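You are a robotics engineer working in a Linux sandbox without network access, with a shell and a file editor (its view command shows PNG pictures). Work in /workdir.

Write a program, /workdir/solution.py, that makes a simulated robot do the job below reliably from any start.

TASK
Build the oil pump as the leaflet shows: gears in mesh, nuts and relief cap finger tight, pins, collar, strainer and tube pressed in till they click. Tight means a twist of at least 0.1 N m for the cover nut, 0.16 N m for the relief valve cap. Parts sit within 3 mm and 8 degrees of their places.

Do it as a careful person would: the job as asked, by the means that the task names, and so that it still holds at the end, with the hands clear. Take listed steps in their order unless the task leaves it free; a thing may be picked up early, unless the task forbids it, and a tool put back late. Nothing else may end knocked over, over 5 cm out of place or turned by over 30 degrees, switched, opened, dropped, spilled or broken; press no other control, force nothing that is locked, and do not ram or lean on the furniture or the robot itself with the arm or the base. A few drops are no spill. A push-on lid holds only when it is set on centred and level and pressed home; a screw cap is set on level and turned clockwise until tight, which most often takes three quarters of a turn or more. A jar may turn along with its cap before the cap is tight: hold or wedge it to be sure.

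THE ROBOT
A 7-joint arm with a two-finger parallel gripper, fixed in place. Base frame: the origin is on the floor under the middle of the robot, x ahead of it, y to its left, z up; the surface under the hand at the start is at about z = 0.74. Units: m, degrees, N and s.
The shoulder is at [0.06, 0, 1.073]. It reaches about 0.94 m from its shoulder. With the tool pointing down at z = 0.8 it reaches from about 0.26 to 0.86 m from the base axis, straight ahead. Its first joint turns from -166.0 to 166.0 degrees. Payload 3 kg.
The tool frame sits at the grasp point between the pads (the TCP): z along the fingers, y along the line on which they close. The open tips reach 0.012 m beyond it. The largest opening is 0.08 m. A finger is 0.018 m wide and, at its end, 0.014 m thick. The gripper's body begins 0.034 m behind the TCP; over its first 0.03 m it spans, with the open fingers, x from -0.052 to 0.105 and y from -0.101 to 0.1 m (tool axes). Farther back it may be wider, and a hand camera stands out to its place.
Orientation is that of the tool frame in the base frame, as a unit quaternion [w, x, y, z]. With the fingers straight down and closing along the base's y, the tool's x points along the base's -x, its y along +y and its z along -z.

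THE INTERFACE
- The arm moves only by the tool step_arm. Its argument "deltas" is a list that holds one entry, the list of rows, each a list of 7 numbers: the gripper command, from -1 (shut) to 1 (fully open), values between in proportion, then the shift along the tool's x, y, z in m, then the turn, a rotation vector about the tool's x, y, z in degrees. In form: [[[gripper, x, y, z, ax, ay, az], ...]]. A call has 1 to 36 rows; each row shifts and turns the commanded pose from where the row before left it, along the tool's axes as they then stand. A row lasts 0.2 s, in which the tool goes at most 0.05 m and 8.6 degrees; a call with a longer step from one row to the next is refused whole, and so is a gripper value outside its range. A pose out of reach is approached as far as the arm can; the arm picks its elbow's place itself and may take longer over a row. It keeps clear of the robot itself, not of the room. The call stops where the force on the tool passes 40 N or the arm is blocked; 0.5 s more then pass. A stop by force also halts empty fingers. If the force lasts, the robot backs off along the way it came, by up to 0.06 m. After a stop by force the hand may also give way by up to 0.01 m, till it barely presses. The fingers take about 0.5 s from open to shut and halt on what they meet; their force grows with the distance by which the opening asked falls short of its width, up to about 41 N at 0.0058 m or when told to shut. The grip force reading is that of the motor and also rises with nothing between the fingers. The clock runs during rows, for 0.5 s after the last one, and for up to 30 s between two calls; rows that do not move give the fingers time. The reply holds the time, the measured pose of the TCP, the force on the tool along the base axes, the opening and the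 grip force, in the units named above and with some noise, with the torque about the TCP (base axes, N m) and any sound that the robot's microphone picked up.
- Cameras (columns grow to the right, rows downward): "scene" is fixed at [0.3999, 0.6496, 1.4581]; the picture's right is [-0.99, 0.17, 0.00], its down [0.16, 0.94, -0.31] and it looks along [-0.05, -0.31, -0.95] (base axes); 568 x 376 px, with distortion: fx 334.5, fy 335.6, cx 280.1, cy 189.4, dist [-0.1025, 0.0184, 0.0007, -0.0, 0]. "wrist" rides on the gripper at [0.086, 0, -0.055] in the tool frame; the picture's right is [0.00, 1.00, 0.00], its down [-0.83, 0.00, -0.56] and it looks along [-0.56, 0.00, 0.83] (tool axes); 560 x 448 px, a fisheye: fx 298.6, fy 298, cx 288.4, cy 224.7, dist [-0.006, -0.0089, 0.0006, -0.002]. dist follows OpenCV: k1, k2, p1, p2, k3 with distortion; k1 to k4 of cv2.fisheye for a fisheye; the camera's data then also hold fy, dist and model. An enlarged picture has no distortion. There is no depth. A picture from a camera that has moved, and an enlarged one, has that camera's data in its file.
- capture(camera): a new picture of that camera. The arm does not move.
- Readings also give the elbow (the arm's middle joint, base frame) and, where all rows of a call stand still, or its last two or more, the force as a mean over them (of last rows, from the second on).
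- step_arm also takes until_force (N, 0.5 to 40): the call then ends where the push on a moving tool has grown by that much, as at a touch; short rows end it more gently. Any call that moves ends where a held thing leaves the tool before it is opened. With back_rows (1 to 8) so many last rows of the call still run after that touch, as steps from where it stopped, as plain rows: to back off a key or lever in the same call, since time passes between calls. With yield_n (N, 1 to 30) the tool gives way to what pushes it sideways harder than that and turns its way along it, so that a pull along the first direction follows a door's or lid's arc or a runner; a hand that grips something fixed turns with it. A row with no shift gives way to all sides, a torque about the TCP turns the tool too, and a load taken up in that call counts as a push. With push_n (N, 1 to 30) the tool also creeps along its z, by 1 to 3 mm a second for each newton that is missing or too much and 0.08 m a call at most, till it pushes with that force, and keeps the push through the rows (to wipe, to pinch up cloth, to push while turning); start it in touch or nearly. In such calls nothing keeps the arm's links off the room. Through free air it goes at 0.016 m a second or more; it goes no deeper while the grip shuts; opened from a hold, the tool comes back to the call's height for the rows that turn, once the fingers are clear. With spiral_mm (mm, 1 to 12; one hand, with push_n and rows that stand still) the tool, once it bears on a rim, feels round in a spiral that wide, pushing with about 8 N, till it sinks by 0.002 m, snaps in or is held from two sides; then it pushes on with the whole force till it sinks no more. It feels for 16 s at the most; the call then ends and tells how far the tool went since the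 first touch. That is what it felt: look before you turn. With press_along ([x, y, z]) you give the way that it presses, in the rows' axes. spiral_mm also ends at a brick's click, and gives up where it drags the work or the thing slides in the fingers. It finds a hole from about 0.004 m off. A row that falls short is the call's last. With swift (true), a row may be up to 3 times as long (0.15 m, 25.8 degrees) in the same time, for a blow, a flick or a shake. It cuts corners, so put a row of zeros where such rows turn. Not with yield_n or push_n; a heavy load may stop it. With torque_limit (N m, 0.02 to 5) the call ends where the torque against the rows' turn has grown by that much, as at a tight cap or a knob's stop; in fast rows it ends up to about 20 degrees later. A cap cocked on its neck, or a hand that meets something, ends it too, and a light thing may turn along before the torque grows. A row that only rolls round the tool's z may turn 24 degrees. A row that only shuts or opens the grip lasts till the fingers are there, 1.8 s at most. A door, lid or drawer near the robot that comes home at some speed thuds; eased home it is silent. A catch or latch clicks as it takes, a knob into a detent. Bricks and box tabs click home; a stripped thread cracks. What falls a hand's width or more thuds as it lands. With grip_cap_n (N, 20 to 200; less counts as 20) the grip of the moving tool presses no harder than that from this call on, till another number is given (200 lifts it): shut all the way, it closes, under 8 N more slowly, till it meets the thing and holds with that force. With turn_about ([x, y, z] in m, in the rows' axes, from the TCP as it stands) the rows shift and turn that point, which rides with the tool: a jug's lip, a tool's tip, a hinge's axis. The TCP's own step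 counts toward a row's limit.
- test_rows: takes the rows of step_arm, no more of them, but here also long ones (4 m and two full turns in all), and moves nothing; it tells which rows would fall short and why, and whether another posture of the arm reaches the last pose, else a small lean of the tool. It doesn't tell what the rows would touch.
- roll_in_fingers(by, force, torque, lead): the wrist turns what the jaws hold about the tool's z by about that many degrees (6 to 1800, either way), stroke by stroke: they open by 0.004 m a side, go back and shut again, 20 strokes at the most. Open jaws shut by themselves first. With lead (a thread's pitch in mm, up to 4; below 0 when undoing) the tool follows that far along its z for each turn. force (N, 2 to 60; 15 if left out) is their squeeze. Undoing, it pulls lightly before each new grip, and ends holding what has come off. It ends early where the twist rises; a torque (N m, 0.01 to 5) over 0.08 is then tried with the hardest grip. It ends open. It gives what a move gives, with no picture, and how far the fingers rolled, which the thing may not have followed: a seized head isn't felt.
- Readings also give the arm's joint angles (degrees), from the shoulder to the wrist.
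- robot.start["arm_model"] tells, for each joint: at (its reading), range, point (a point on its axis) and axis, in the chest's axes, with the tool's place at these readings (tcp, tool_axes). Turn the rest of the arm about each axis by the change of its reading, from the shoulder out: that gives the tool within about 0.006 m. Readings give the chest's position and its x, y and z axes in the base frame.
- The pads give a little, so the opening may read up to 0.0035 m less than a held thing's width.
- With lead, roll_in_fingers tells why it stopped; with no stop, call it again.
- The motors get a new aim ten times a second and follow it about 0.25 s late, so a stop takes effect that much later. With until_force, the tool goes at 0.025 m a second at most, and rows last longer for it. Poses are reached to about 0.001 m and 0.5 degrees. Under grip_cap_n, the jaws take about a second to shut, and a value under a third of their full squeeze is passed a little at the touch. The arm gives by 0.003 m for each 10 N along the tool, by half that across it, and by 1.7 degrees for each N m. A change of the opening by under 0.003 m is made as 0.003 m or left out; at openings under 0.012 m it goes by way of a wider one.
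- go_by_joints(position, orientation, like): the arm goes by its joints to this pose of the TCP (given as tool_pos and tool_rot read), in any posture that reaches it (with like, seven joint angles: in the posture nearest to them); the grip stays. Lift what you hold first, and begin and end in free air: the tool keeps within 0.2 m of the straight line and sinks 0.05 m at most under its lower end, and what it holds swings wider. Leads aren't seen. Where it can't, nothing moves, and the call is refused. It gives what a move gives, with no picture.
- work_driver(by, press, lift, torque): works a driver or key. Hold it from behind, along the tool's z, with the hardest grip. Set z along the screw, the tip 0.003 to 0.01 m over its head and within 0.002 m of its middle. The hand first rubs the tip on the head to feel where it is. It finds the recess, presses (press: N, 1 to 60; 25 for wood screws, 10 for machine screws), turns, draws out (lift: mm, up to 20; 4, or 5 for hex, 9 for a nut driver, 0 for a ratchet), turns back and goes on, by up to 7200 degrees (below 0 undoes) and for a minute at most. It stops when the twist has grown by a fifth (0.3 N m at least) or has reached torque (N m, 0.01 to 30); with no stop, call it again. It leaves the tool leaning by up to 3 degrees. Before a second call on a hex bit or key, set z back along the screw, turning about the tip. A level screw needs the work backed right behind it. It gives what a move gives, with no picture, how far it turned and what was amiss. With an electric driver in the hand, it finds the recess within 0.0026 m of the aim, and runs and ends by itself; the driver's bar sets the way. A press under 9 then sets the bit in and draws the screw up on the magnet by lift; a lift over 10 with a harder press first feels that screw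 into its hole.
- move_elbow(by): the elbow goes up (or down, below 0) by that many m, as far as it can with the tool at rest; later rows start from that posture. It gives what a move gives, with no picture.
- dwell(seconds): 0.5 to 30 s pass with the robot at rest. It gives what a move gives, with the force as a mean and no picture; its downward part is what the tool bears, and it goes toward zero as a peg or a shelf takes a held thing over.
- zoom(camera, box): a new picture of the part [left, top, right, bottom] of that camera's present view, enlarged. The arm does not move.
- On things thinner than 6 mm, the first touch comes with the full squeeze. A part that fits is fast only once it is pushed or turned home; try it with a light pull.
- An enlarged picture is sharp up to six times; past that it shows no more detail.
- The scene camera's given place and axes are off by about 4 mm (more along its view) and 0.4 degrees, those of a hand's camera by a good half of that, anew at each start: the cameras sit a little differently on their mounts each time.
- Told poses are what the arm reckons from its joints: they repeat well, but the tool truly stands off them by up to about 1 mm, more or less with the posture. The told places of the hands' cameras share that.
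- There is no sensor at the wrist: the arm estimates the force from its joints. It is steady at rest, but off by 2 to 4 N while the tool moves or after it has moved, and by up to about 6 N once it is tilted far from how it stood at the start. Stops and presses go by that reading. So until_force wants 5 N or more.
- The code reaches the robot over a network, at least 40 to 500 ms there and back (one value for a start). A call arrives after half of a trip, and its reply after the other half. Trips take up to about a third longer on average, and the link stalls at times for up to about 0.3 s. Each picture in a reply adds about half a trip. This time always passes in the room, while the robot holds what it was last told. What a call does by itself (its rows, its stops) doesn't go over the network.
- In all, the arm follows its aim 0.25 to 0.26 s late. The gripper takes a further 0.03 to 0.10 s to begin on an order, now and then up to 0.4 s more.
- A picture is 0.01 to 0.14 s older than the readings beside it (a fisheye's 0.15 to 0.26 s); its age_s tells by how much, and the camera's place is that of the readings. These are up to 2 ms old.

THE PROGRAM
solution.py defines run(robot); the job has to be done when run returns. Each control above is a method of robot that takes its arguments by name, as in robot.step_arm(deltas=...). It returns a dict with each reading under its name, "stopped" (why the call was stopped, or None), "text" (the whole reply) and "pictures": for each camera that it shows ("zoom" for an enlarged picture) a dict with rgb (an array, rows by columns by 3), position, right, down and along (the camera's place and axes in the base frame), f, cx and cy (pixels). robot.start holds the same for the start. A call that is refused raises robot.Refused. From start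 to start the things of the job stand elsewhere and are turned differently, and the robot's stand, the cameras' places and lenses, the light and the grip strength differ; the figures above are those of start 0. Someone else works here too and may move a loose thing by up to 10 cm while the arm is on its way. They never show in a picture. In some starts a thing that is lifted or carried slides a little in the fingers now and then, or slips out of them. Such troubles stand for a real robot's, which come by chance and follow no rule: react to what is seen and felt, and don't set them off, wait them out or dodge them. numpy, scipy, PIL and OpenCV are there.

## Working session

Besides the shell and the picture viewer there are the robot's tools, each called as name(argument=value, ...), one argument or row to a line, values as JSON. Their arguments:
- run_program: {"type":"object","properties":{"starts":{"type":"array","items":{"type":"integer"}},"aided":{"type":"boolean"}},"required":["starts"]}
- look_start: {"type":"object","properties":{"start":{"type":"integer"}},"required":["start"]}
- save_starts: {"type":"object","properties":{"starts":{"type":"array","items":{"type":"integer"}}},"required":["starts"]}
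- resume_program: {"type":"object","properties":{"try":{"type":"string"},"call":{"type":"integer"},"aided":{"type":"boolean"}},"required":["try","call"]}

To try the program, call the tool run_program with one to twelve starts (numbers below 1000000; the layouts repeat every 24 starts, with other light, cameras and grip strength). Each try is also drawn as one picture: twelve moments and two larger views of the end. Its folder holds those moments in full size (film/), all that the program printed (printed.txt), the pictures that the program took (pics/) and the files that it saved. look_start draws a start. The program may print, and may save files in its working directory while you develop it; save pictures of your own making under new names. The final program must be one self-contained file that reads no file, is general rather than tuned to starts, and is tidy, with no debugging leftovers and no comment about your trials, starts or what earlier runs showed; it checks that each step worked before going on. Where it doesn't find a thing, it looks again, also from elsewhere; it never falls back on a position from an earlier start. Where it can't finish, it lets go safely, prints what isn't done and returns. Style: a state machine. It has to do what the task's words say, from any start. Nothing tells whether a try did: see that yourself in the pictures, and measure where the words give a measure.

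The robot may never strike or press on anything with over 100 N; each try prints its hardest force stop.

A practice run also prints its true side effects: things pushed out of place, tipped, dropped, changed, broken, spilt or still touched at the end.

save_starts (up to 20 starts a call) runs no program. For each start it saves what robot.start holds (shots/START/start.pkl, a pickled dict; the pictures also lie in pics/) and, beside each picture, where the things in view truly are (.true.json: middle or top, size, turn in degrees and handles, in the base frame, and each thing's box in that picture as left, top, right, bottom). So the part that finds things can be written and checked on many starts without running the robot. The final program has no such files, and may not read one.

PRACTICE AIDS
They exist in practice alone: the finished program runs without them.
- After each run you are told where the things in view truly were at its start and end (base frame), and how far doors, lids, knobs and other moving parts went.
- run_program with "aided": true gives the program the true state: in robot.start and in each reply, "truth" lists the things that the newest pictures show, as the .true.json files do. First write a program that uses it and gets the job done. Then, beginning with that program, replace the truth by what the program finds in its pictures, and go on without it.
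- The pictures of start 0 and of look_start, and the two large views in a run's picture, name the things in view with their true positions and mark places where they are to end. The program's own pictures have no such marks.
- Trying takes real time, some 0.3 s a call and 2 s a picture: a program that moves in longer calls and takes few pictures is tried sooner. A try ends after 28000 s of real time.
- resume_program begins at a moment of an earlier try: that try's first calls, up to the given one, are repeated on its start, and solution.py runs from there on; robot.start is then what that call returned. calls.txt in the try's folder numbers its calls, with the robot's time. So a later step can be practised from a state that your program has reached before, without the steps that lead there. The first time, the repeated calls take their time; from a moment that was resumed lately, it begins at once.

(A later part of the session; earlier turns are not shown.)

View /tmp/s.png

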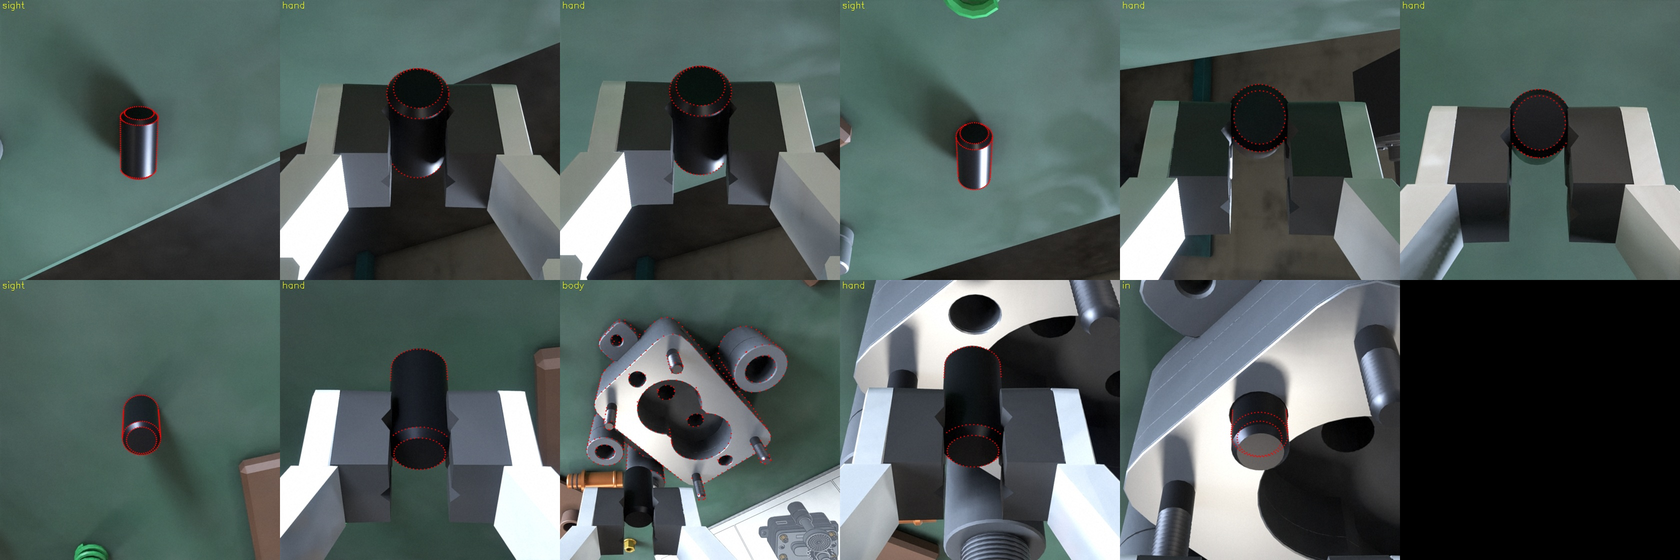

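```bash
cd /workdir; ls dev dev/src runs; wc -l dev/src/*
```

```text
dev:
base0.py
build.sh
collect.py
harness.py
m_b.py
m_body.py
m_parts.py
m_parts_defs.py
m_rect.py
mfit.py
mont.py
off.py
src
t_detect.py
t_plan.py
util.py

dev/src:
00_head.py
10_shape.py
20_models.py
25_seats.py
30_view.py
35_find.py
40_arm.py
45_space.py
50_plan.py
55_scene.py
57_hand.py

runs:
002_start1
003_start1
004_start1
005_start1
006_start1
007_start1
008_start0
008_start2
008_start3
008_start4
009_start1
009_start10
009_start11
009_start4
009_start5
009_start6
009_start7
009_start8
009_start9
010_start0
010_start1
010_start2
010_start7
011_start7
012_start7
013_start7
014_start7
   72 dev/src/00_head.py
  157 dev/src/10_shape.py
  100 dev/src/20_models.py
   34 dev/src/25_seats.py
  296 dev/src/30_view.py
  366 dev/src/35_find.py
  176 dev/src/40_arm.py
   96 dev/src/45_space.py
  331 dev/src/50_plan.py
  156 dev/src/55_scene.py
   78 dev/src/57_hand.py
 1862 total
```

```bash
cd /workdir; cat dev/src/00_head.py dev/src/10_shape.py dev/src/20_models.py dev/src/25_seats.py
```

```text
"""Builds the gear oil pump of the leaflet. Lengths are in mm, angles in degrees, forces in N."""
import itertools
from dataclasses import dataclass, field
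from functools import cached_property

import cv2
import numpy as np
from scipy.optimize import linear_sum_assignment
from scipy.spatial.transform import Rotation

# ---------------------------------------------------------------- poses (4 x 4 matrices)

X, Y, Z = np.eye(3)


def unit(v):
    return v / np.maximum(np.linalg.norm(v, axis=-1, keepdims=True), 1e-12)


def pose(rotation=np.eye(3), position=(0, 0, 0)):
    T = np.eye(4)
    T[:3, :3], T[:3, 3] = rotation, position
    return T


def shift(x=0.0, y=0.0, z=0.0):
    return pose(position=(x, y, z))


def turn(axis, degrees):
    return pose(cv2.Rodrigues(np.radians(degrees) * np.asarray(axis, float))[0])


def inverse(T):
    return pose(T[:3, :3].T, -T[:3, :3].T @ T[:3, 3])


def apply(T, points):
    return np.asarray(points, float) @ T[:3, :3].T + T[:3, 3]


def rotation_vector(R):
    return Rotation.from_matrix(R[:3, :3]).as_rotvec(degrees=True)


def angle_between(a, b):
    return np.degrees(np.arctan2(np.linalg.norm(np.cross(a, b)), np.dot(a, b)))


def swing(a, b):
    """The smallest rotation that takes direction a to direction b."""
    axis = np.cross(a, b)
    if np.linalg.norm(axis) < 1e-9:
        axis = np.cross(a, X if abs(a[0]) < 0.9 else Y)
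    return turn(unit(axis), angle_between(a, b))


def about(point, rotation):
    return shift(*point) @ rotation @ shift(*-np.asarray(point))


def wrap(angle, period=360.0):
    return (angle + period / 2) % period - period / 2


def heading(v):
    return np.degrees(np.arctan2(v[1], v[0]))


def level(degrees):
    return np.array([np.cos(np.radians(degrees)), np.sin(np.radians(degrees)), 0.0])


# ---------------------------------------------------------------- shapes

@dataclass
class Solid:
    """A convex outline swept along z; the profile lists (outward offset, height) from the bottom up."""
    outline: np.ndarray
    outward: np.ndarray
    profile: list
    hole: bool = False

    def ring(self, offset):
        return self.outline + offset * self.outward

    def vertices(self):
        return np.stack([np.c_[self.ring(o), np.full(len(self.outline), z)] for o, z in self.profile])


def circle_points(degrees):
    return np.c_[np.cos(np.radians(degrees)), np.sin(np.radians(degrees))]


def lathe(profile, at=(0, 0), hole=False):
    return Solid(np.tile(np.array(at, float), (48, 1)), circle_points(np.arange(48) * 7.5), profile, hole)


def rod(radius, bottom, top, at=(0, 0), chamfer=0.0):
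    if not chamfer:
        return lathe([(radius, bottom), (radius, top)], at)
    return lathe([(radius - chamfer, bottom), (radius, bottom + chamfer),
                  (radius, top - chamfer), (radius - chamfer, top)], at)


def bore(radius, bottom, top, at=(0, 0)):
    return lathe([(radius, bottom), (radius, top)], at, hole=True)


def slab(length, width, corner, bottom, top):
    centres = np.array([[1, 1], [-1, 1], [-1, -1], [1, -1]]) * [length / 2 - corner, width / 2 - corner]
    angles = np.concatenate([90 * k + np.linspace(0, 90, 7) for k in range(4)])
    return Solid(np.repeat(centres, 7, axis=0), circle_points(angles), [(corner, bottom), (corner, top)])


def prism(outline, bottom, top, hole=False):
    outline = np.array(outline, float)
    return Solid(outline, np.zeros_like(outline), [(0, bottom), (0, top)], hole)


def block(x0, x1, y0, y1, bottom, top, hole=False):
    return prism([(x0, y0), (x1, y0), (x1, y1), (x0, y1)], bottom, top, hole)


def hexagon(across_flats, bottom, top):
    return prism(circle_points(30 + 60 * np.arange(6)) * across_flats / np.sqrt(3), bottom, top)


def toothed(teeth, flank, bottom, top, phase=0.0):
    """A wheel with a tooth at the phase angle; the flank lists (radius, half width) from root to tip."""
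    tooth = np.array([(r, -w) for r, w in flank] + [(r, w) for r, w in flank[::-1]])
    outlines = [tooth @ turn(Z, phase + 360 / teeth * k)[:2, :2].T for k in range(teeth)]
    return [prism(outline, bottom, top) for outline in [np.vstack([o[[0, -1]] for o in outlines]), *outlines]]


class Shape:
    """A rigid thing: its volume as voxels and its edges as sample points with both face normals."""

    def __init__(self, solids, spacing=1.5, voxel=0.5):
        corners = np.vstack([s.vertices().reshape(-1, 3) for s in solids if not s.hole])
        self.solids, self.corners, self.voxel = solids, corners, voxel
        self.low, self.high = corners.min(0), corners.max(0)
        self.centre = (self.low + self.high) / 2
        self.radius = np.linalg.norm(corners - self.centre, axis=1).max()
        self._fill_voxels()
        points, tangents, first, second = map(np.vstack, zip(*(self._edge_samples(s, spacing) for s in solids)))
        outward = unit(first + second)
        real = ~self.contains(points + 1.6 * voxel * outward) & self.contains(points - 1.6 * voxel * outward)
        real &= ~(self.contains(points + 2 * voxel * (first - second)) | self.contains(points + 2 * voxel * (second - first))
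                  ) | (np.sum(first * second, axis=1) > 0.5)
        self.points, self.tangents, self.outward = points[real], tangents[real], outward[real]
        self.first, self.second = first[real], second[real]
        self.sharp = np.sum(self.first * self.second, axis=1) < np.cos(np.radians(35))
        rings = [s.vertices()[:, ::2 if len(s.outline) > 30 else 1] for s in solids if not s.hole]
        pieces = [V[k:k + 2].reshape(-1, 3) for V in rings for k in range(len(V) - 1)]
        self.piece_points, self.piece_ends = np.vstack(pieces), np.cumsum([len(piece) for piece in pieces])[:-1]
        self.skin = self._skin(2 * spacing + 0.6)
        self.hull = np.vstack([self.piece_points, self.skin[::max(1, len(self.skin) // 500)]])
        self.weight_point = self.origin + voxel * (np.argwhere(self.grid[::2, ::2, ::2]).mean(0)[::-1] * 2 + 0.5)

    @cached_property
    def fine_skin(self):
        return self._skin(max(1.0, 1.5 * self.voxel))

    def _fill_voxels(self):
        self.origin = self.low - 2 * self.voxel
        size = np.ceil((self.high - self.origin) / self.voxel).astype(int) + 3
        self.grid = np.zeros(size[::-1], np.uint8)
        heights = self.origin[2] + self.voxel * (np.arange(size[2]) + 0.5)
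        for solid in self.solids:
            offsets, levels = np.array(solid.profile, float).T
            for k in np.flatnonzero((heights > levels[0]) & (heights < levels[-1])):
                ring = (solid.ring(np.interp(heights[k], levels, offsets)) - self.origin[:2]) / self.voxel - 0.5
                cv2.fillPoly(self.grid[k], [np.round(ring * 16).astype(np.int32)], int(not solid.hole), shift=4)

    @staticmethod
    def _edge_samples(solid, spacing):
        V = solid.vertices()
        ahead = np.roll(V, -1, axis=1)
        walls = unit(np.cross(ahead[:-1] - V[1:], ahead[1:] - V[:-1])) * (-1 if solid.hole else 1)
        caps = np.broadcast_to(Z, V[:1].shape)
        faces = np.concatenate([-caps, walls, caps])
        rings = (V, ahead, faces[:-1], faces[1:])
        meridians = (V[:-1], V[1:], np.roll(walls, 1, axis=1), walls)
        start, end, first, second = (np.vstack([a.reshape(-1, 3), b.reshape(-1, 3)]) for a, b in zip(rings, meridians))
        length = np.linalg.norm(end - start, axis=1)
        total = np.cumsum(length)
        along = np.arange(spacing / 2, total[-1], spacing)
        k = np.searchsorted(total, along)
        tangent = unit(end[k] - start[k])
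        return end[k] - tangent * (total[k] - along)[:, None], tangent, first[k], second[k]

    def contains(self, points):
        index = np.clip(((points - self.origin) / self.voxel).astype(int), 0, np.array(self.grid.shape[::-1]) - 1)
        return self.grid[index[..., 2], index[..., 1], index[..., 0]] > 0

    def hides(self, points, eye):
        """Which of the points the shape hides from the eye; all in the shape's own frame."""
        rays = eye - points
        rays[np.abs(rays) < 1e-9] = 1e-9
        a, b = (self.low - points) / rays, (self.high - points) / rays
        enter = np.maximum(np.minimum(a, b).max(1), 0)
        leave = np.minimum(np.maximum(a, b).min(1), 1)
        crossing = np.flatnonzero(leave > enter)
        steps = enter[crossing, None] + (leave - enter)[crossing, None] * np.linspace(0.1, 1, 28) ** 2
        hidden = np.zeros(len(points), bool)
        hidden[crossing] = self.contains(points[crossing, None] + steps[..., None] * rays[crossing, None]).any(1)
        return hidden

    def visible_edges(self, eye):
        """Indices of the creases and outline points that show from the eye."""
        rays = eye - self.points
        a, b = np.einsum('ij,ij->i', rays, self.first) > 0, np.einsum('ij,ij->i', rays, self.second) > 0
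        index = np.flatnonzero((a != b) | (a & self.sharp))
        index = index[~self.hides(self.points[index] + 1.6 * self.voxel * self.outward[index], eye)]
        return index, (a != b)[index]

    def _skin(self, spacing):
        """Points on the surface, about that far apart."""
        z, y, x = np.nonzero(self.grid)
        solid = self.grid
        inner = (solid[z - 1, y, x] & solid[z + 1, y, x] & solid[z, y - 1, x] & solid[z, y + 1, x]
                 & solid[z, y, x - 1] & solid[z, y, x + 1])
        points = self.origin + self.voxel * (np.c_[x, y, z][inner == 0] + 0.5)
        cells = np.floor((points - self.centre) / spacing).astype(int)
        order = np.argsort(-np.linalg.norm(points - self.centre, axis=1))
        _, first = np.unique(cells[order] @ [1, 1000, 1000000], return_index=True)
        return points[order[first]]


# ---------------------------------------------------------------- the kit

# Places in the body's frame: origin on the table under the gear housing, x along it, relief valve at -x, +y.
FACE, FLOOR, STUD_TOP, NECK_TOP = 43.2, 18.0, 69.0, 57.0
DOWELS = [(55, 0), (-55, 0)]
STUDS = [(52, 30), (-52, -30), (-52, 30), (52, -30)]
IDLER, DRIVE = (20, 0), (-20, 0)
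RELIEF, OUTLET, INLET = (-25, 68), (25, 68), (0, -66)
GEAR_FLANK = [(14.65, 1.95), (18.5, 2.85), (21.5, 2.3), (23.85, 0.9)]
BOARD = 8.0
PAD_GAP = 40.0  # the opening at which the pads are looked at


def socket(at, outside, inside, top):
    return [rod(outside, BOARD, top, at), bore(inside, BOARD, top, at)]


SOCKETS = {
    'board A': [*socket((-77.8, 71.8), 11.9, 6.8, 18), *socket((0, 71.8), 11.9, 6.8, 20),
                *socket((77.8, 71.8), 11.9, 6.8, 18), *socket((0, 0), 12.8, 8.1, 16),
                *socket((25, -71.8), 10.8, 6, 14.2), *socket((-45, -71.8), 10.8, 6, 14.2)],
    'board B': [*socket((-78.4, 36.3), 14.8, 10.1, 23.3), *socket((0, 36.3), 12.7, 8.0, 23.3)],
}
SOLIDS = {
    'body': [slab(132.1, 86.4, 14.4, 0, FACE), slab(175.6, 29.5, 7, 0, 7.9), block(-27, 27, 40, 56, 0, 30),
             bore(4.2, 0, 7.9, (78, 0)), bore(4.2, 0, 7.9, (-78, 0)),
             block(-5, 5, -17.5, 17.5, FLOOR, FACE, hole=True),
             *[bore(5.9, 30, FACE, at) for at in DOWELS],
             *[bore(24.3, FLOOR, FACE, at) for at in (IDLER, DRIVE)],
             *[bore(7.0, 4, FLOOR, at) for at in (IDLER, DRIVE)],
             *[lathe([(3.9, FACE), (3.9, 67.4), (2.7, 68.6)], at) for at in STUDS],
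             rod(18.05, 0, 47.1, RELIEF), rod(11.8, 47.1, NECK_TOP, RELIEF), bore(7.9, 12, NECK_TOP, RELIEF),
             rod(16.05, 0, FACE, OUTLET), bore(8.0, 26, FACE, OUTLET),
             rod(18.0, 0, 43.0, INLET), bore(10.05, 26, 43.0, INLET)],
    'pin': [rod(6.0, 0, 22, chamfer=1.3)],
    'spindle': [rod(7.0, 0, 50, chamfer=1.3)],
    'idler gear': [*toothed(10, GEAR_FLANK, 0.3, 24.7), bore(7.15, 0.3, 24.7)],
    'drive gear': [rod(7, 0, 10.4), *toothed(10, GEAR_FLANK, 10.4, 34.6), rod(7, 34.6, 63), block(-5, 5, -5, 5, 63, 79),
                   lathe([(4, 79), (4, 88.9), (3, 89.9)])],
    'cover': [slab(131.9, 86, 14.2, 0.3, 9.3), slab(68.4, 27.9, 12.9, 9.3, 25.4), bore(7.1, 0.3, 25.4, DRIVE),
              *[bore(6.15, 0.3, 9.3, at) for at in DOWELS], *[bore(4.35, 0.3, 9.3, at) for at in STUDS]],
    'nut': [rod(9.05, 0.5, 1.7), hexagon(13, 1.7, 11.9), bore(4.2, 0.5, 11.9)],
    'plunger': [rod(8.0, 0, 22, chamfer=0.8)],
    'spring': [rod(6.9, 0.5, 29.4), bore(4.7, 0.5, 29.4)],
    'cap': [hexagon(30, 0, 21.1), lathe([(13.6, 21.1), (10, 24.1)]), bore(12, 0, 16)],
    'sprocket': [*toothed(18, [(21.9, 2.65), (26.9, 1.0)], 0, 5.8, -1.3), rod(13.2, 5.8, 16.8),
                 block(-5.6, 5.6, -5.6, 5.6, 0, 16.8, hole=True)],
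    'collar': [rod(11.0, 0, 12, chamfer=0.7), bore(4.3, 0, 12)],
    'tube': [lathe([(7, 0), (8, 1), (8, 16)]), rod(12, 16, 20), rod(9, 20, 60), rod(10, 51, 53), bore(6.5, 58, 60)],
    'strainer': [lathe([(9, 0), (10, 1), (10, 15.2)]), rod(14, 15.2, 18.4),
                 lathe([(10, 18.4), (10, 53.6), (28, 70.6), (28, 81.8)])],
    'board A': [block(-119.2, 119.2, -109, 109, 0, BOARD), *SOCKETS['board A']],
    'board B': [block(-123.5, 123.5, -78.7, 78.7, 0, BOARD), *SOCKETS['board B']],
    'label': [block(-37, 37, 0, 19, BOARD - 1, BOARD)],
    'leaflet': [block(-210, 210, 0, 297, -4, 0)],
    'pads': [block(-9.2, 8.4, y, y + 9.5, -6.1, 10.4) for y in (-PAD_GAP / 2 - 9.5, PAD_GAP / 2)],
    'finger': [block(-9.5, 9, -0.3, 15, -6.5, 11), block(-10, 10, 9, 22, -14, -6.5), block(-11, 11, 11, 28, -37, -14)],
    'palm': [block(-23, 23, -101, 101, -75, -35.5)],
}
COARSE = {'body': (1.5, 0.6), 'cover': (1.2, 0.5), 'board A': (2.5, 1.0), 'board B': (2.5, 1.0), 'leaflet': (6, 2.0),
          'label': (3, 1.0),
          'palm': (6, 2.0), 'finger': (1.0, 0.5), 'pads': (0.5, 0.25)}
SHAPES = {name: Shape(solids, *COARSE.get(name, (0.7, 0.4))) for name, solids in SOLIDS.items()}



@dataclass
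class Kind:
    """How a kind of thing looks and lies."""
    colour: str
    shade: tuple = (-9, 9)      # range of its log brightness over the mat's
    period: float = 0           # the turn about its axis after which it looks the same; 0 if round
    tilts: tuple = (0,)         # angles between its axis and the vertical in which it may rest
    reversible: bool = False    # whether both ends are alike


STEEL, BLACK = (-0.45, 9), (-9, -0.4)
PARTS = {
    'pin': Kind('black', BLACK, 0, (0, 90), True),
    'spindle': Kind('grey', STEEL, 0, (0, 90), True),
    'idler gear': Kind('grey', STEEL, 36, (0, 90), True),
    'drive gear': Kind('grey', STEEL, 36, (0, 90, 108)),
    'cover': Kind('grey', STEEL, 360),
    'nut': Kind('gold', period=60, tilts=(0, 100, 180)),
    'plunger': Kind('grey', STEEL, 0, (0, 90), True),
    'spring': Kind('green', tilts=(0, 90), reversible=True),
    'cap': Kind('gold', period=60, tilts=(0, 90, 180)),
    'sprocket': Kind('black', BLACK, 20, (0, 180)),
    'collar': Kind('grey', STEEL, 0, (0, 90), True),
    'tube': Kind('copper', tilts=(0, 93)),
    'strainer': Kind('grey', STEEL, 0, (60, 76, 180)),
}
BOARDS = {'board A': Kind('brown', period=360), 'board B': Kind('brown', period=360)}
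KINDS = {**PARTS, **BOARDS, 'body': Kind('grey', period=360), 'leaflet': Kind('white', period=360, tilts=(60,))}

# Hues as logs of red over green and of blue over green, taken from the mat's.
HUES = {'mat': (0, 0), 'grey': (0.24, 0.14), 'brown': (0.55, -0.04), 'gold': (0.45, -0.55), 'copper': (0.72, -0.36),
        'green': (-0.42, -0.3), 'blue': (0.05, 0.5)}
AKIN = {'black': 'grey'}  # a highlight on a black part looks grey


@dataclass
class Seat:
    """A step of the leaflet: the part, and where and how it goes in. Heights are its origin's in the body's frame."""
    name: str
    at: tuple
    home: float
    entry: float    # where it first meets its hole or its stud
    held_to: float  # how far down it has to be brought, at the least, before the hand may let go
    way: str
    bite: float     # how much of it the pads take
    torque: float = 0.0

    @property
    def spare(self):
        return self.held_to - self.home


SEATS = [
    *[Seat('pin', at, 30, FACE, 37, 'press', 10) for at in DOWELS],
    Seat('spindle', IDLER, 4, FLOOR, 11, 'press', 12),
    Seat('idler gear', IDLER, FLOOR, 54, 34, 'drop', 9),
    Seat('drive gear', DRIVE, 8, 33, 10, 'drop', 21),
    Seat('cover', (0, 0), FACE, 98, FACE + 1, 'drop', 11),
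    *[Seat('nut', at, 53, STUD_TOP, 54, 'screw', 9, 0.1) for at in STUDS],
    Seat('plunger', RELIEF, 20, NECK_TOP, 50, 'drop', 10),
    Seat('spring', RELIEF, 35, NECK_TOP, 48, 'drop', 11),
    Seat('cap', RELIEF, 47, NECK_TOP, 48, 'screw', 14, 0.16),
    Seat('sprocket', DRIVE, 70, 87, 74, 'drop', 9.5),
    Seat('collar', DRIVE, 86, 98, 90, 'press', 10),
    Seat('tube', OUTLET, 27, FACE, 36, 'press', 18),
    Seat('strainer', INLET, 28, FACE, 36, 'press', 14),
]
```

```bash
cd /workdir; cat dev/src/30_view.py
```

```text
# ---------------------------------------------------------------- pictures and edge fitting

@dataclass
class Camera:
    """The wrist camera's told mount on the tool and the correction that calibration finds for it."""
    mount: np.ndarray
    correction: np.ndarray = field(default_factory=lambda: np.eye(4))
    mat: np.ndarray = None      # the mat's hue as this camera sees it


def told_camera_pose(picture):
    axes = np.column_stack([picture['right'], picture['down'], picture['along']])
    return pose(Rotation.from_matrix(axes).as_matrix(), 1000 * np.asarray(picture['position']))


class View:
    """An enlarged (distortion-free) wrist picture."""

    def __init__(self, picture, camera, opening=80.0):
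        self.camera, self.opening = camera, opening
        self.told = told_camera_pose(picture)
        self.f, self.centre = picture['f'], np.array([picture['cx'], picture['cy']])
        self.rgb = picture['rgb']
        self.size = np.array(self.rgb.shape[1::-1])
        self.logs = np.log(cv2.GaussianBlur(self.rgb.astype(np.float32), (0, 0), 0.8) + 25)
        self._responses = {}
        self._sort_colours()

    def _sort_colours(self):
        """Labels each pixel by its hue and measures its brightness, both against the mat's."""
        red, green, blue = np.moveaxis(cv2.GaussianBlur(np.log(self.rgb.astype(np.float32) + 6), (0, 0), 1.1), -1, 0)
        hue = np.dstack([red - green, blue - green])
        if self.camera.mat is None:
            self.camera.mat = np.median(hue[(hue[..., 0] < -0.15) & (hue[..., 1] < 0.08) & (green > 4)], axis=0)
        near = np.linalg.norm(hue - self.camera.mat, axis=-1) < 0.08
        enough = near.mean() > 0.05
        hue -= np.median(hue[near], axis=0) if enough else self.camera.mat
        self.shade = green - np.median(green[near] if enough else green)
        distances = [np.sum((hue - np.float32(h)) ** 2, axis=-1) for h in HUES.values()]
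        self.colours = np.argmin(distances, axis=0).astype(np.uint8)

    def responses(self, slack):
        """For eight directions, how clear an edge (0 to 255) runs that way within slack pixels of each pixel."""
        if 0 not in self._responses:
            across, down = (cv2.Sobel(self.logs, cv2.CV_32F, *order, scale=0.25) for order in ((1, 0), (0, 1)))
            steps = np.stack([edge_contrast(down * cos - across * sin) for cos, sin in circle_points(np.arange(8) * 22.5)])
            strength = np.maximum(steps - 1.5 * np.roll(steps, 4, axis=0), 0)
            self._responses[0] = (255 * strength / (strength + 0.1)).astype(np.uint8)
        if slack not in self._responses:
            near = np.ones((2 * slack + 1,) * 2, np.uint8)
            self._responses[slack] = np.stack([cv2.blur(cv2.dilate(r, near), (3, 3)) for r in self._responses[0]])
        return self._responses[slack]

    def shows(self, colour):
        if colour == 'white':
            return self.shows('grey') & (self.shade > 0.1)
        core = self.shows('grey') & (self.shade < -0.35) if colour == 'black' else self.colours == list(HUES).index(colour)
        if colour in ('black', 'copper'):  # blur gives their borders to other hues
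            core = cv2.morphologyEx(core.astype(np.uint8), cv2.MORPH_OPEN, np.ones((3, 3), np.uint8))
            return grown(core, 1 if colour == 'black' else 2) > 0
        return core

    @property
    def pose(self):
        return self.told @ self.camera.correction

    @property
    def tool(self):
        return self.told @ inverse(self.camera.mount)

    @property
    def eye(self):
        return self.pose[:3, 3]

    def project(self, points):
        local = apply(inverse(self.pose), points)
        return self.centre + self.f * local[..., :2] / np.maximum(local[..., 2:], 1.0)

    def on_plane(self, pixels, height):
        rays = np.c_[(np.atleast_2d(pixels) - self.centre) / self.f, np.ones(len(np.atleast_2d(pixels)))]
        rays = rays @ self.pose[:3, :3].T
        return self.eye + rays * ((height - self.eye[2]) / np.minimum(rays[:, 2], -1e-3))[:, None]

    def scale(self, point):
        """Pixels for each mm at the point."""
        return self.f / max((point - self.eye) @ self.pose[:3, 2], 1.0)

    def margin(self, point):
        """How far inside the picture the point lies, in mm."""
        pixel = self.project(point)
        return np.minimum(pixel, self.size - pixel).min() / self.scale(point)

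    def sees(self, point, margin=0.0):
        return (point - self.eye) @ self.pose[:3, 2] > 20 and self.margin(point) > margin

    def inside(self, pixels, margin=3):
        return np.all((pixels >= margin) & (pixels < self.size - margin), axis=-1)

    def sample(self, image, pixels):
        pixels = pixels.astype(np.float32)
        return cv2.remap(image, pixels[..., 0], pixels[..., 1], cv2.INTER_LINEAR, borderMode=cv2.BORDER_REPLICATE)


@dataclass
class Edges:
    """Edge points of a shape in one view, each with the picture's edge found next to it."""
    view: View
    index: np.ndarray
    points: np.ndarray
    normals: np.ndarray
    found: np.ndarray
    weight: np.ndarray
    outline: np.ndarray
    offset: np.ndarray


def find_edges(shape, T, view, reach, occluders=(), most=700):
    """Looks, within reach (mm) across each visible edge of the shape at pose T, for an edge in the picture."""
    eye = view.eye
    index, outline = shape.visible_edges(apply(inverse(T), eye))
    points = apply(T, shape.points[index])
    pixels = view.project(points)
    along = view.project(points + 0.1 * shape.tangents[index] @ T[:3, :3].T) - pixels
    scale = view.f / np.maximum((points - eye) @ view.pose[:3, 2], 1.0)
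    keep = np.flatnonzero(view.inside(pixels) & (np.linalg.norm(along, axis=1) > 0.03 * scale))
    if len(keep) > most:
        keep = keep[np.linspace(0, len(keep) - 1, most).astype(int)]
    for other, U in occluders:
        back = inverse(U)
        keep = keep[~other.hides(apply(back, points[keep] + unit(eye - points[keep])), apply(back, eye))]
    if len(keep) < 8:
        return None
    index, outline, pixels, scale, along = index[keep], outline[keep], pixels[keep], scale[keep], unit(along[keep])
    normals = along[:, ::-1] * [1, -1]

    span = max(reach * np.median(scale), 2.0)
    steps = np.arange(-np.ceil(span) - 2, np.ceil(span) + 3)
    line = pixels[:, None] + steps[None, :, None] * normals[:, None]
    ahead, behind = (view.sample(view.logs, line + side * along[:, None]) for side in (1.5, -1.5))
    profile = (ahead + behind) / 2
    across = edge_contrast(profile[:, 2:] - profile[:, :-2])
    strength = np.maximum(across - 0.7 * edge_contrast(ahead - behind)[:, 1:-1], 0)
    left, middle, right = across[:, :-2], across[:, 1:-1], across[:, 2:]
    clarity = strength[:, 1:-1] / (strength[:, 1:-1] + 0.08)
    merit = clarity * ((middle >= left) & (middle > right)) * np.exp(-0.5 * (steps[2:-2] / (0.7 * span)) ** 2)
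    best = (np.arange(len(merit)), merit.argmax(1))
    bend = np.minimum(left[best] - 2 * middle[best] + right[best], -1e-6)
    offset = steps[2:-2][best[1]] + np.clip(0.5 * (left[best] - right[best]) / bend, -0.5, 0.5)
    weight = np.where(merit[best] > 0, np.clip((clarity[best] - 0.15) / 0.5, 0, 1), 0)
    return Edges(view, index, shape.points[index], normals, pixels + offset[:, None] * normals, weight, outline,
                 offset / scale)


def edge_contrast(difference):
    """The size of a step in log colour; a change of hue counts more than one of brightness."""
    brightness = difference.mean(-1)
    return np.sqrt(brightness ** 2 + 3 * np.sum((difference - brightness[..., None]) ** 2, axis=-1))


def edge_equations(edges, T, pivot):
    """Residuals in mm and their derivatives by the thing's motion about the pivot and by the camera's own."""
    view = edges.view
    C = view.pose
    world = apply(T, edges.points)
    local = apply(inverse(C), world)
    flat = local[:, :2] / local[:, 2:]
    residual = np.sum((view.centre + view.f * flat - edges.found) * edges.normals, axis=1) * local[:, 2] / view.f
    slope = np.c_[edges.normals, -np.sum(flat * edges.normals, axis=1)]
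    slope_world = slope @ C[:3, :3].T
    by_thing = np.c_[slope_world, np.radians(np.cross(world - pivot, slope_world))]
    by_camera = -np.c_[slope, np.radians(np.cross(local, slope))]
    return residual, by_thing, by_camera


def motion(step):
    return pose(cv2.Rodrigues(np.radians(step[3:6]))[0], step[:3])


def robust_weights(edges, residual, reach):
    return edges.weight * np.where(edges.outline, 1.0, 0.6) / (1 + (residual / (0.3 * reach)) ** 2) ** 2


FREE = (30, 30, 30, 60, 60, 60)
RESTING = (30, 30, 0.001, 0.001, 0.001, 60)


def fit(shape, T, views, reaches=(3, 2, 1.2, 0.7, 0.5), freedom=FREE, axes=np.eye(3), occluders=lambda view: ()):
    """Moves the shape from pose T onto the pictures' edges.

    freedom tells how far it may go along and about the given axes (mm, degrees).
    """
    basis = np.kron(np.eye(2), axes)
    stiffness = basis @ np.diag(1 / np.array(freedom, float) ** 2) @ basis.T
    moved = np.zeros(6)
    for reach in reaches:
        sets = [e for e in (find_edges(shape, T, view, reach, occluders(view)) for view in views) if e]
        for _ in range(3):
            pivot = apply(T, shape.centre)
            H, g = stiffness.copy(), stiffness @ moved
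            for edges in sets:
                residual, J, _ = edge_equations(edges, T, pivot)
                w = robust_weights(edges, residual, reach) / (0.3 + 0.3 * reach) ** 2
                H += J.T @ (w[:, None] * J)
                g += J.T @ (w * residual)
            step = -np.linalg.solve(H + np.diag([0.5, 0.5, 0.5, 0.02, 0.02, 0.02]), g)
            moved += step
            T = about(pivot, motion(step)) @ T
    return T


def edge_support(shape, T, views, occluders=lambda view: ()):
    """The share of the shape's visible edges that the pictures bear out, 0 to 1."""
    shares = []
    for view in views:
        tolerance = max(0.45, 1.1 * np.linalg.norm(apply(T, shape.centre) - view.eye) / view.f)
        edges = find_edges(shape, T, view, 1.5 * tolerance, occluders(view))
        if edges:
            hit = edges.weight * np.exp(-0.5 * (edges.offset / tolerance) ** 4)
            shares.append(np.average(hit, weights=np.where(edges.outline, 1.0, 0.4)))
    return float(np.mean(shares)) if shares else 0.0



def search(shape, poses, views, slack=0.7, occluders=lambda view: ()):
    """Scores many poses, all near the first one, by the edges that the pictures show within slack (mm) of theirs."""
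    poses, scores = np.asarray(poses), 0
    for view in views:
        edges = find_edges(shape, poses[0], view, 1, occluders(view), most=250)
        if edges is None:
            continue
        moved = inverse(view.pose) @ poses
        local = edges.points @ moved[:, :3, :3].transpose(0, 2, 1) + moved[:, None, :3, 3]
        tangents = shape.tangents[edges.index] @ moved[:, :3, :3].transpose(0, 2, 1)
        flat = local[..., :2] / local[..., 2:]
        along = tangents[..., :2] - flat * tangents[..., 2:]
        bins = np.round(np.arctan2(along[..., 1], along[..., 0]) * 8 / np.pi).astype(int) % 8
        pixels = np.clip(np.round(view.centre + view.f * flat).astype(int), 0, view.size - 1)
        responses = view.responses(int(slack * view.scale(apply(poses[0], shape.centre))))
        scores = scores + responses[bins, pixels[..., 1], pixels[..., 0]] @ np.where(edges.outline, 1.0, 0.5) / 255
    return scores + np.zeros(len(poses))


def nearby(T, pivot, ranges, steps, axes=np.eye(3)):
    """Pose T, then a grid of poses around it: ranges and steps along and about the three axes (mm, degrees)."""
    ticks = [np.arange(-(r // s), r // s + 1) * s for r, s in zip(ranges, steps)]
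    grid = np.stack(np.meshgrid(*ticks, indexing='ij'), -1).reshape(-1, 6)
    grid = grid[np.argsort(np.sum((grid / steps) ** 2, axis=1))]
    turns = Rotation.from_rotvec(grid[:, 3:] @ axes.T, degrees=True).as_matrix()
    poses = np.tile(np.eye(4), (len(grid), 1, 1))
    poses[:, :3, :3] = turns @ T[:3, :3]
    poses[:, :3, 3] = pivot + turns @ (T[:3, 3] - pivot) + grid[:, :3] @ axes.T
    return poses


def relocate(shape, T, views, reach=6.0, spin=3.0, occluders=lambda view: ()):
    """The pose of a thing that rests level within reach (mm) and spin (degrees) of pose T."""
    step = max(1.0, reach / 7)
    poses = nearby(T, apply(T, shape.centre), (reach, reach, 0, 0, 0, spin), (step, step, 1, 1, 1, 60 * step / shape.radius))
    T = poses[search(shape, poses, views, step / 2, occluders).argmax()]
    return fit(shape, T, views, (1.5 * step, 1, 0.7, 0.5), RESTING, occluders=occluders)


def calibrate(camera, T, body_views, pad_view):
    """Corrects the camera from views of the body, at about pose T, and of the open pads; gives the body's pose."""
    body, pads = SHAPES['body'], SHAPES['pads']
    tried = nearby(pad_view.tool, pad_view.tool[:3, 3], (6, 6, 6, 0, 0, 0), [0.75] * 6, pad_view.tool[:3, :3])
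    seen = tried[search(pads, tried, [pad_view], 0.4).argmax()]
    seen = fit(pads, seen, [pad_view], (1, 0.6, 0.4), (5, 5, 5, 0.01, 0.01, 0.01))
    camera.correction = shift(*(pad_view.tool[:3, 3] - seen[:3, 3]) @ pad_view.pose[:3, :3]) @ camera.correction
    T = relocate(body, T, body_views, 8, 4)

    # The unknowns: the body's motion, the camera's, and a small offset of each view's own.
    sightings = [(body, view) for view in body_views] + [(pads, pad_view)]
    prior = 1 / np.r_[30, 30, 5, 0.1, 0.1, 30, [2.5] * 3, [0.3] * 3, [0.2] * 3 * len(sightings)] ** 2
    offsets = [relocate(body, T, [view], 4, 0)[:3, 3] - T[:3, 3] for view in body_views]
    moved = np.concatenate([np.zeros(12), *offsets, np.zeros(3)])
    for reach in (2, 1.5, 1, 0.7, 0.5, 0.5):
        H, g, pivot = np.diag(prior), prior * moved, apply(T, body.centre)
        for k, (shape, view) in enumerate(sightings):
            own = slice(12 + 3 * k, 15 + 3 * k)
            U = shift(*moved[own]) @ (T if shape is body else view.tool)
            edges = find_edges(shape, U, view, reach, most=1200)
            if edges:
                residual, by_thing, by_camera = edge_equations(edges, U, pivot)
                J = np.zeros((len(residual), len(prior)))
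                J[:, :6], J[:, 6:12], J[:, own] = by_thing * (shape is body), by_camera, by_thing[:, :3]
                w = robust_weights(edges, residual, reach) / 0.7 ** 2
                H += J.T @ (w[:, None] * J)
                g += J.T @ (w * residual)
        step = -np.linalg.solve(H, g)
        moved += step
        T = about(pivot, motion(step[:6])) @ T
        camera.correction = camera.correction @ motion(step[6:12])
    calibrate.moved = moved
    return T
```

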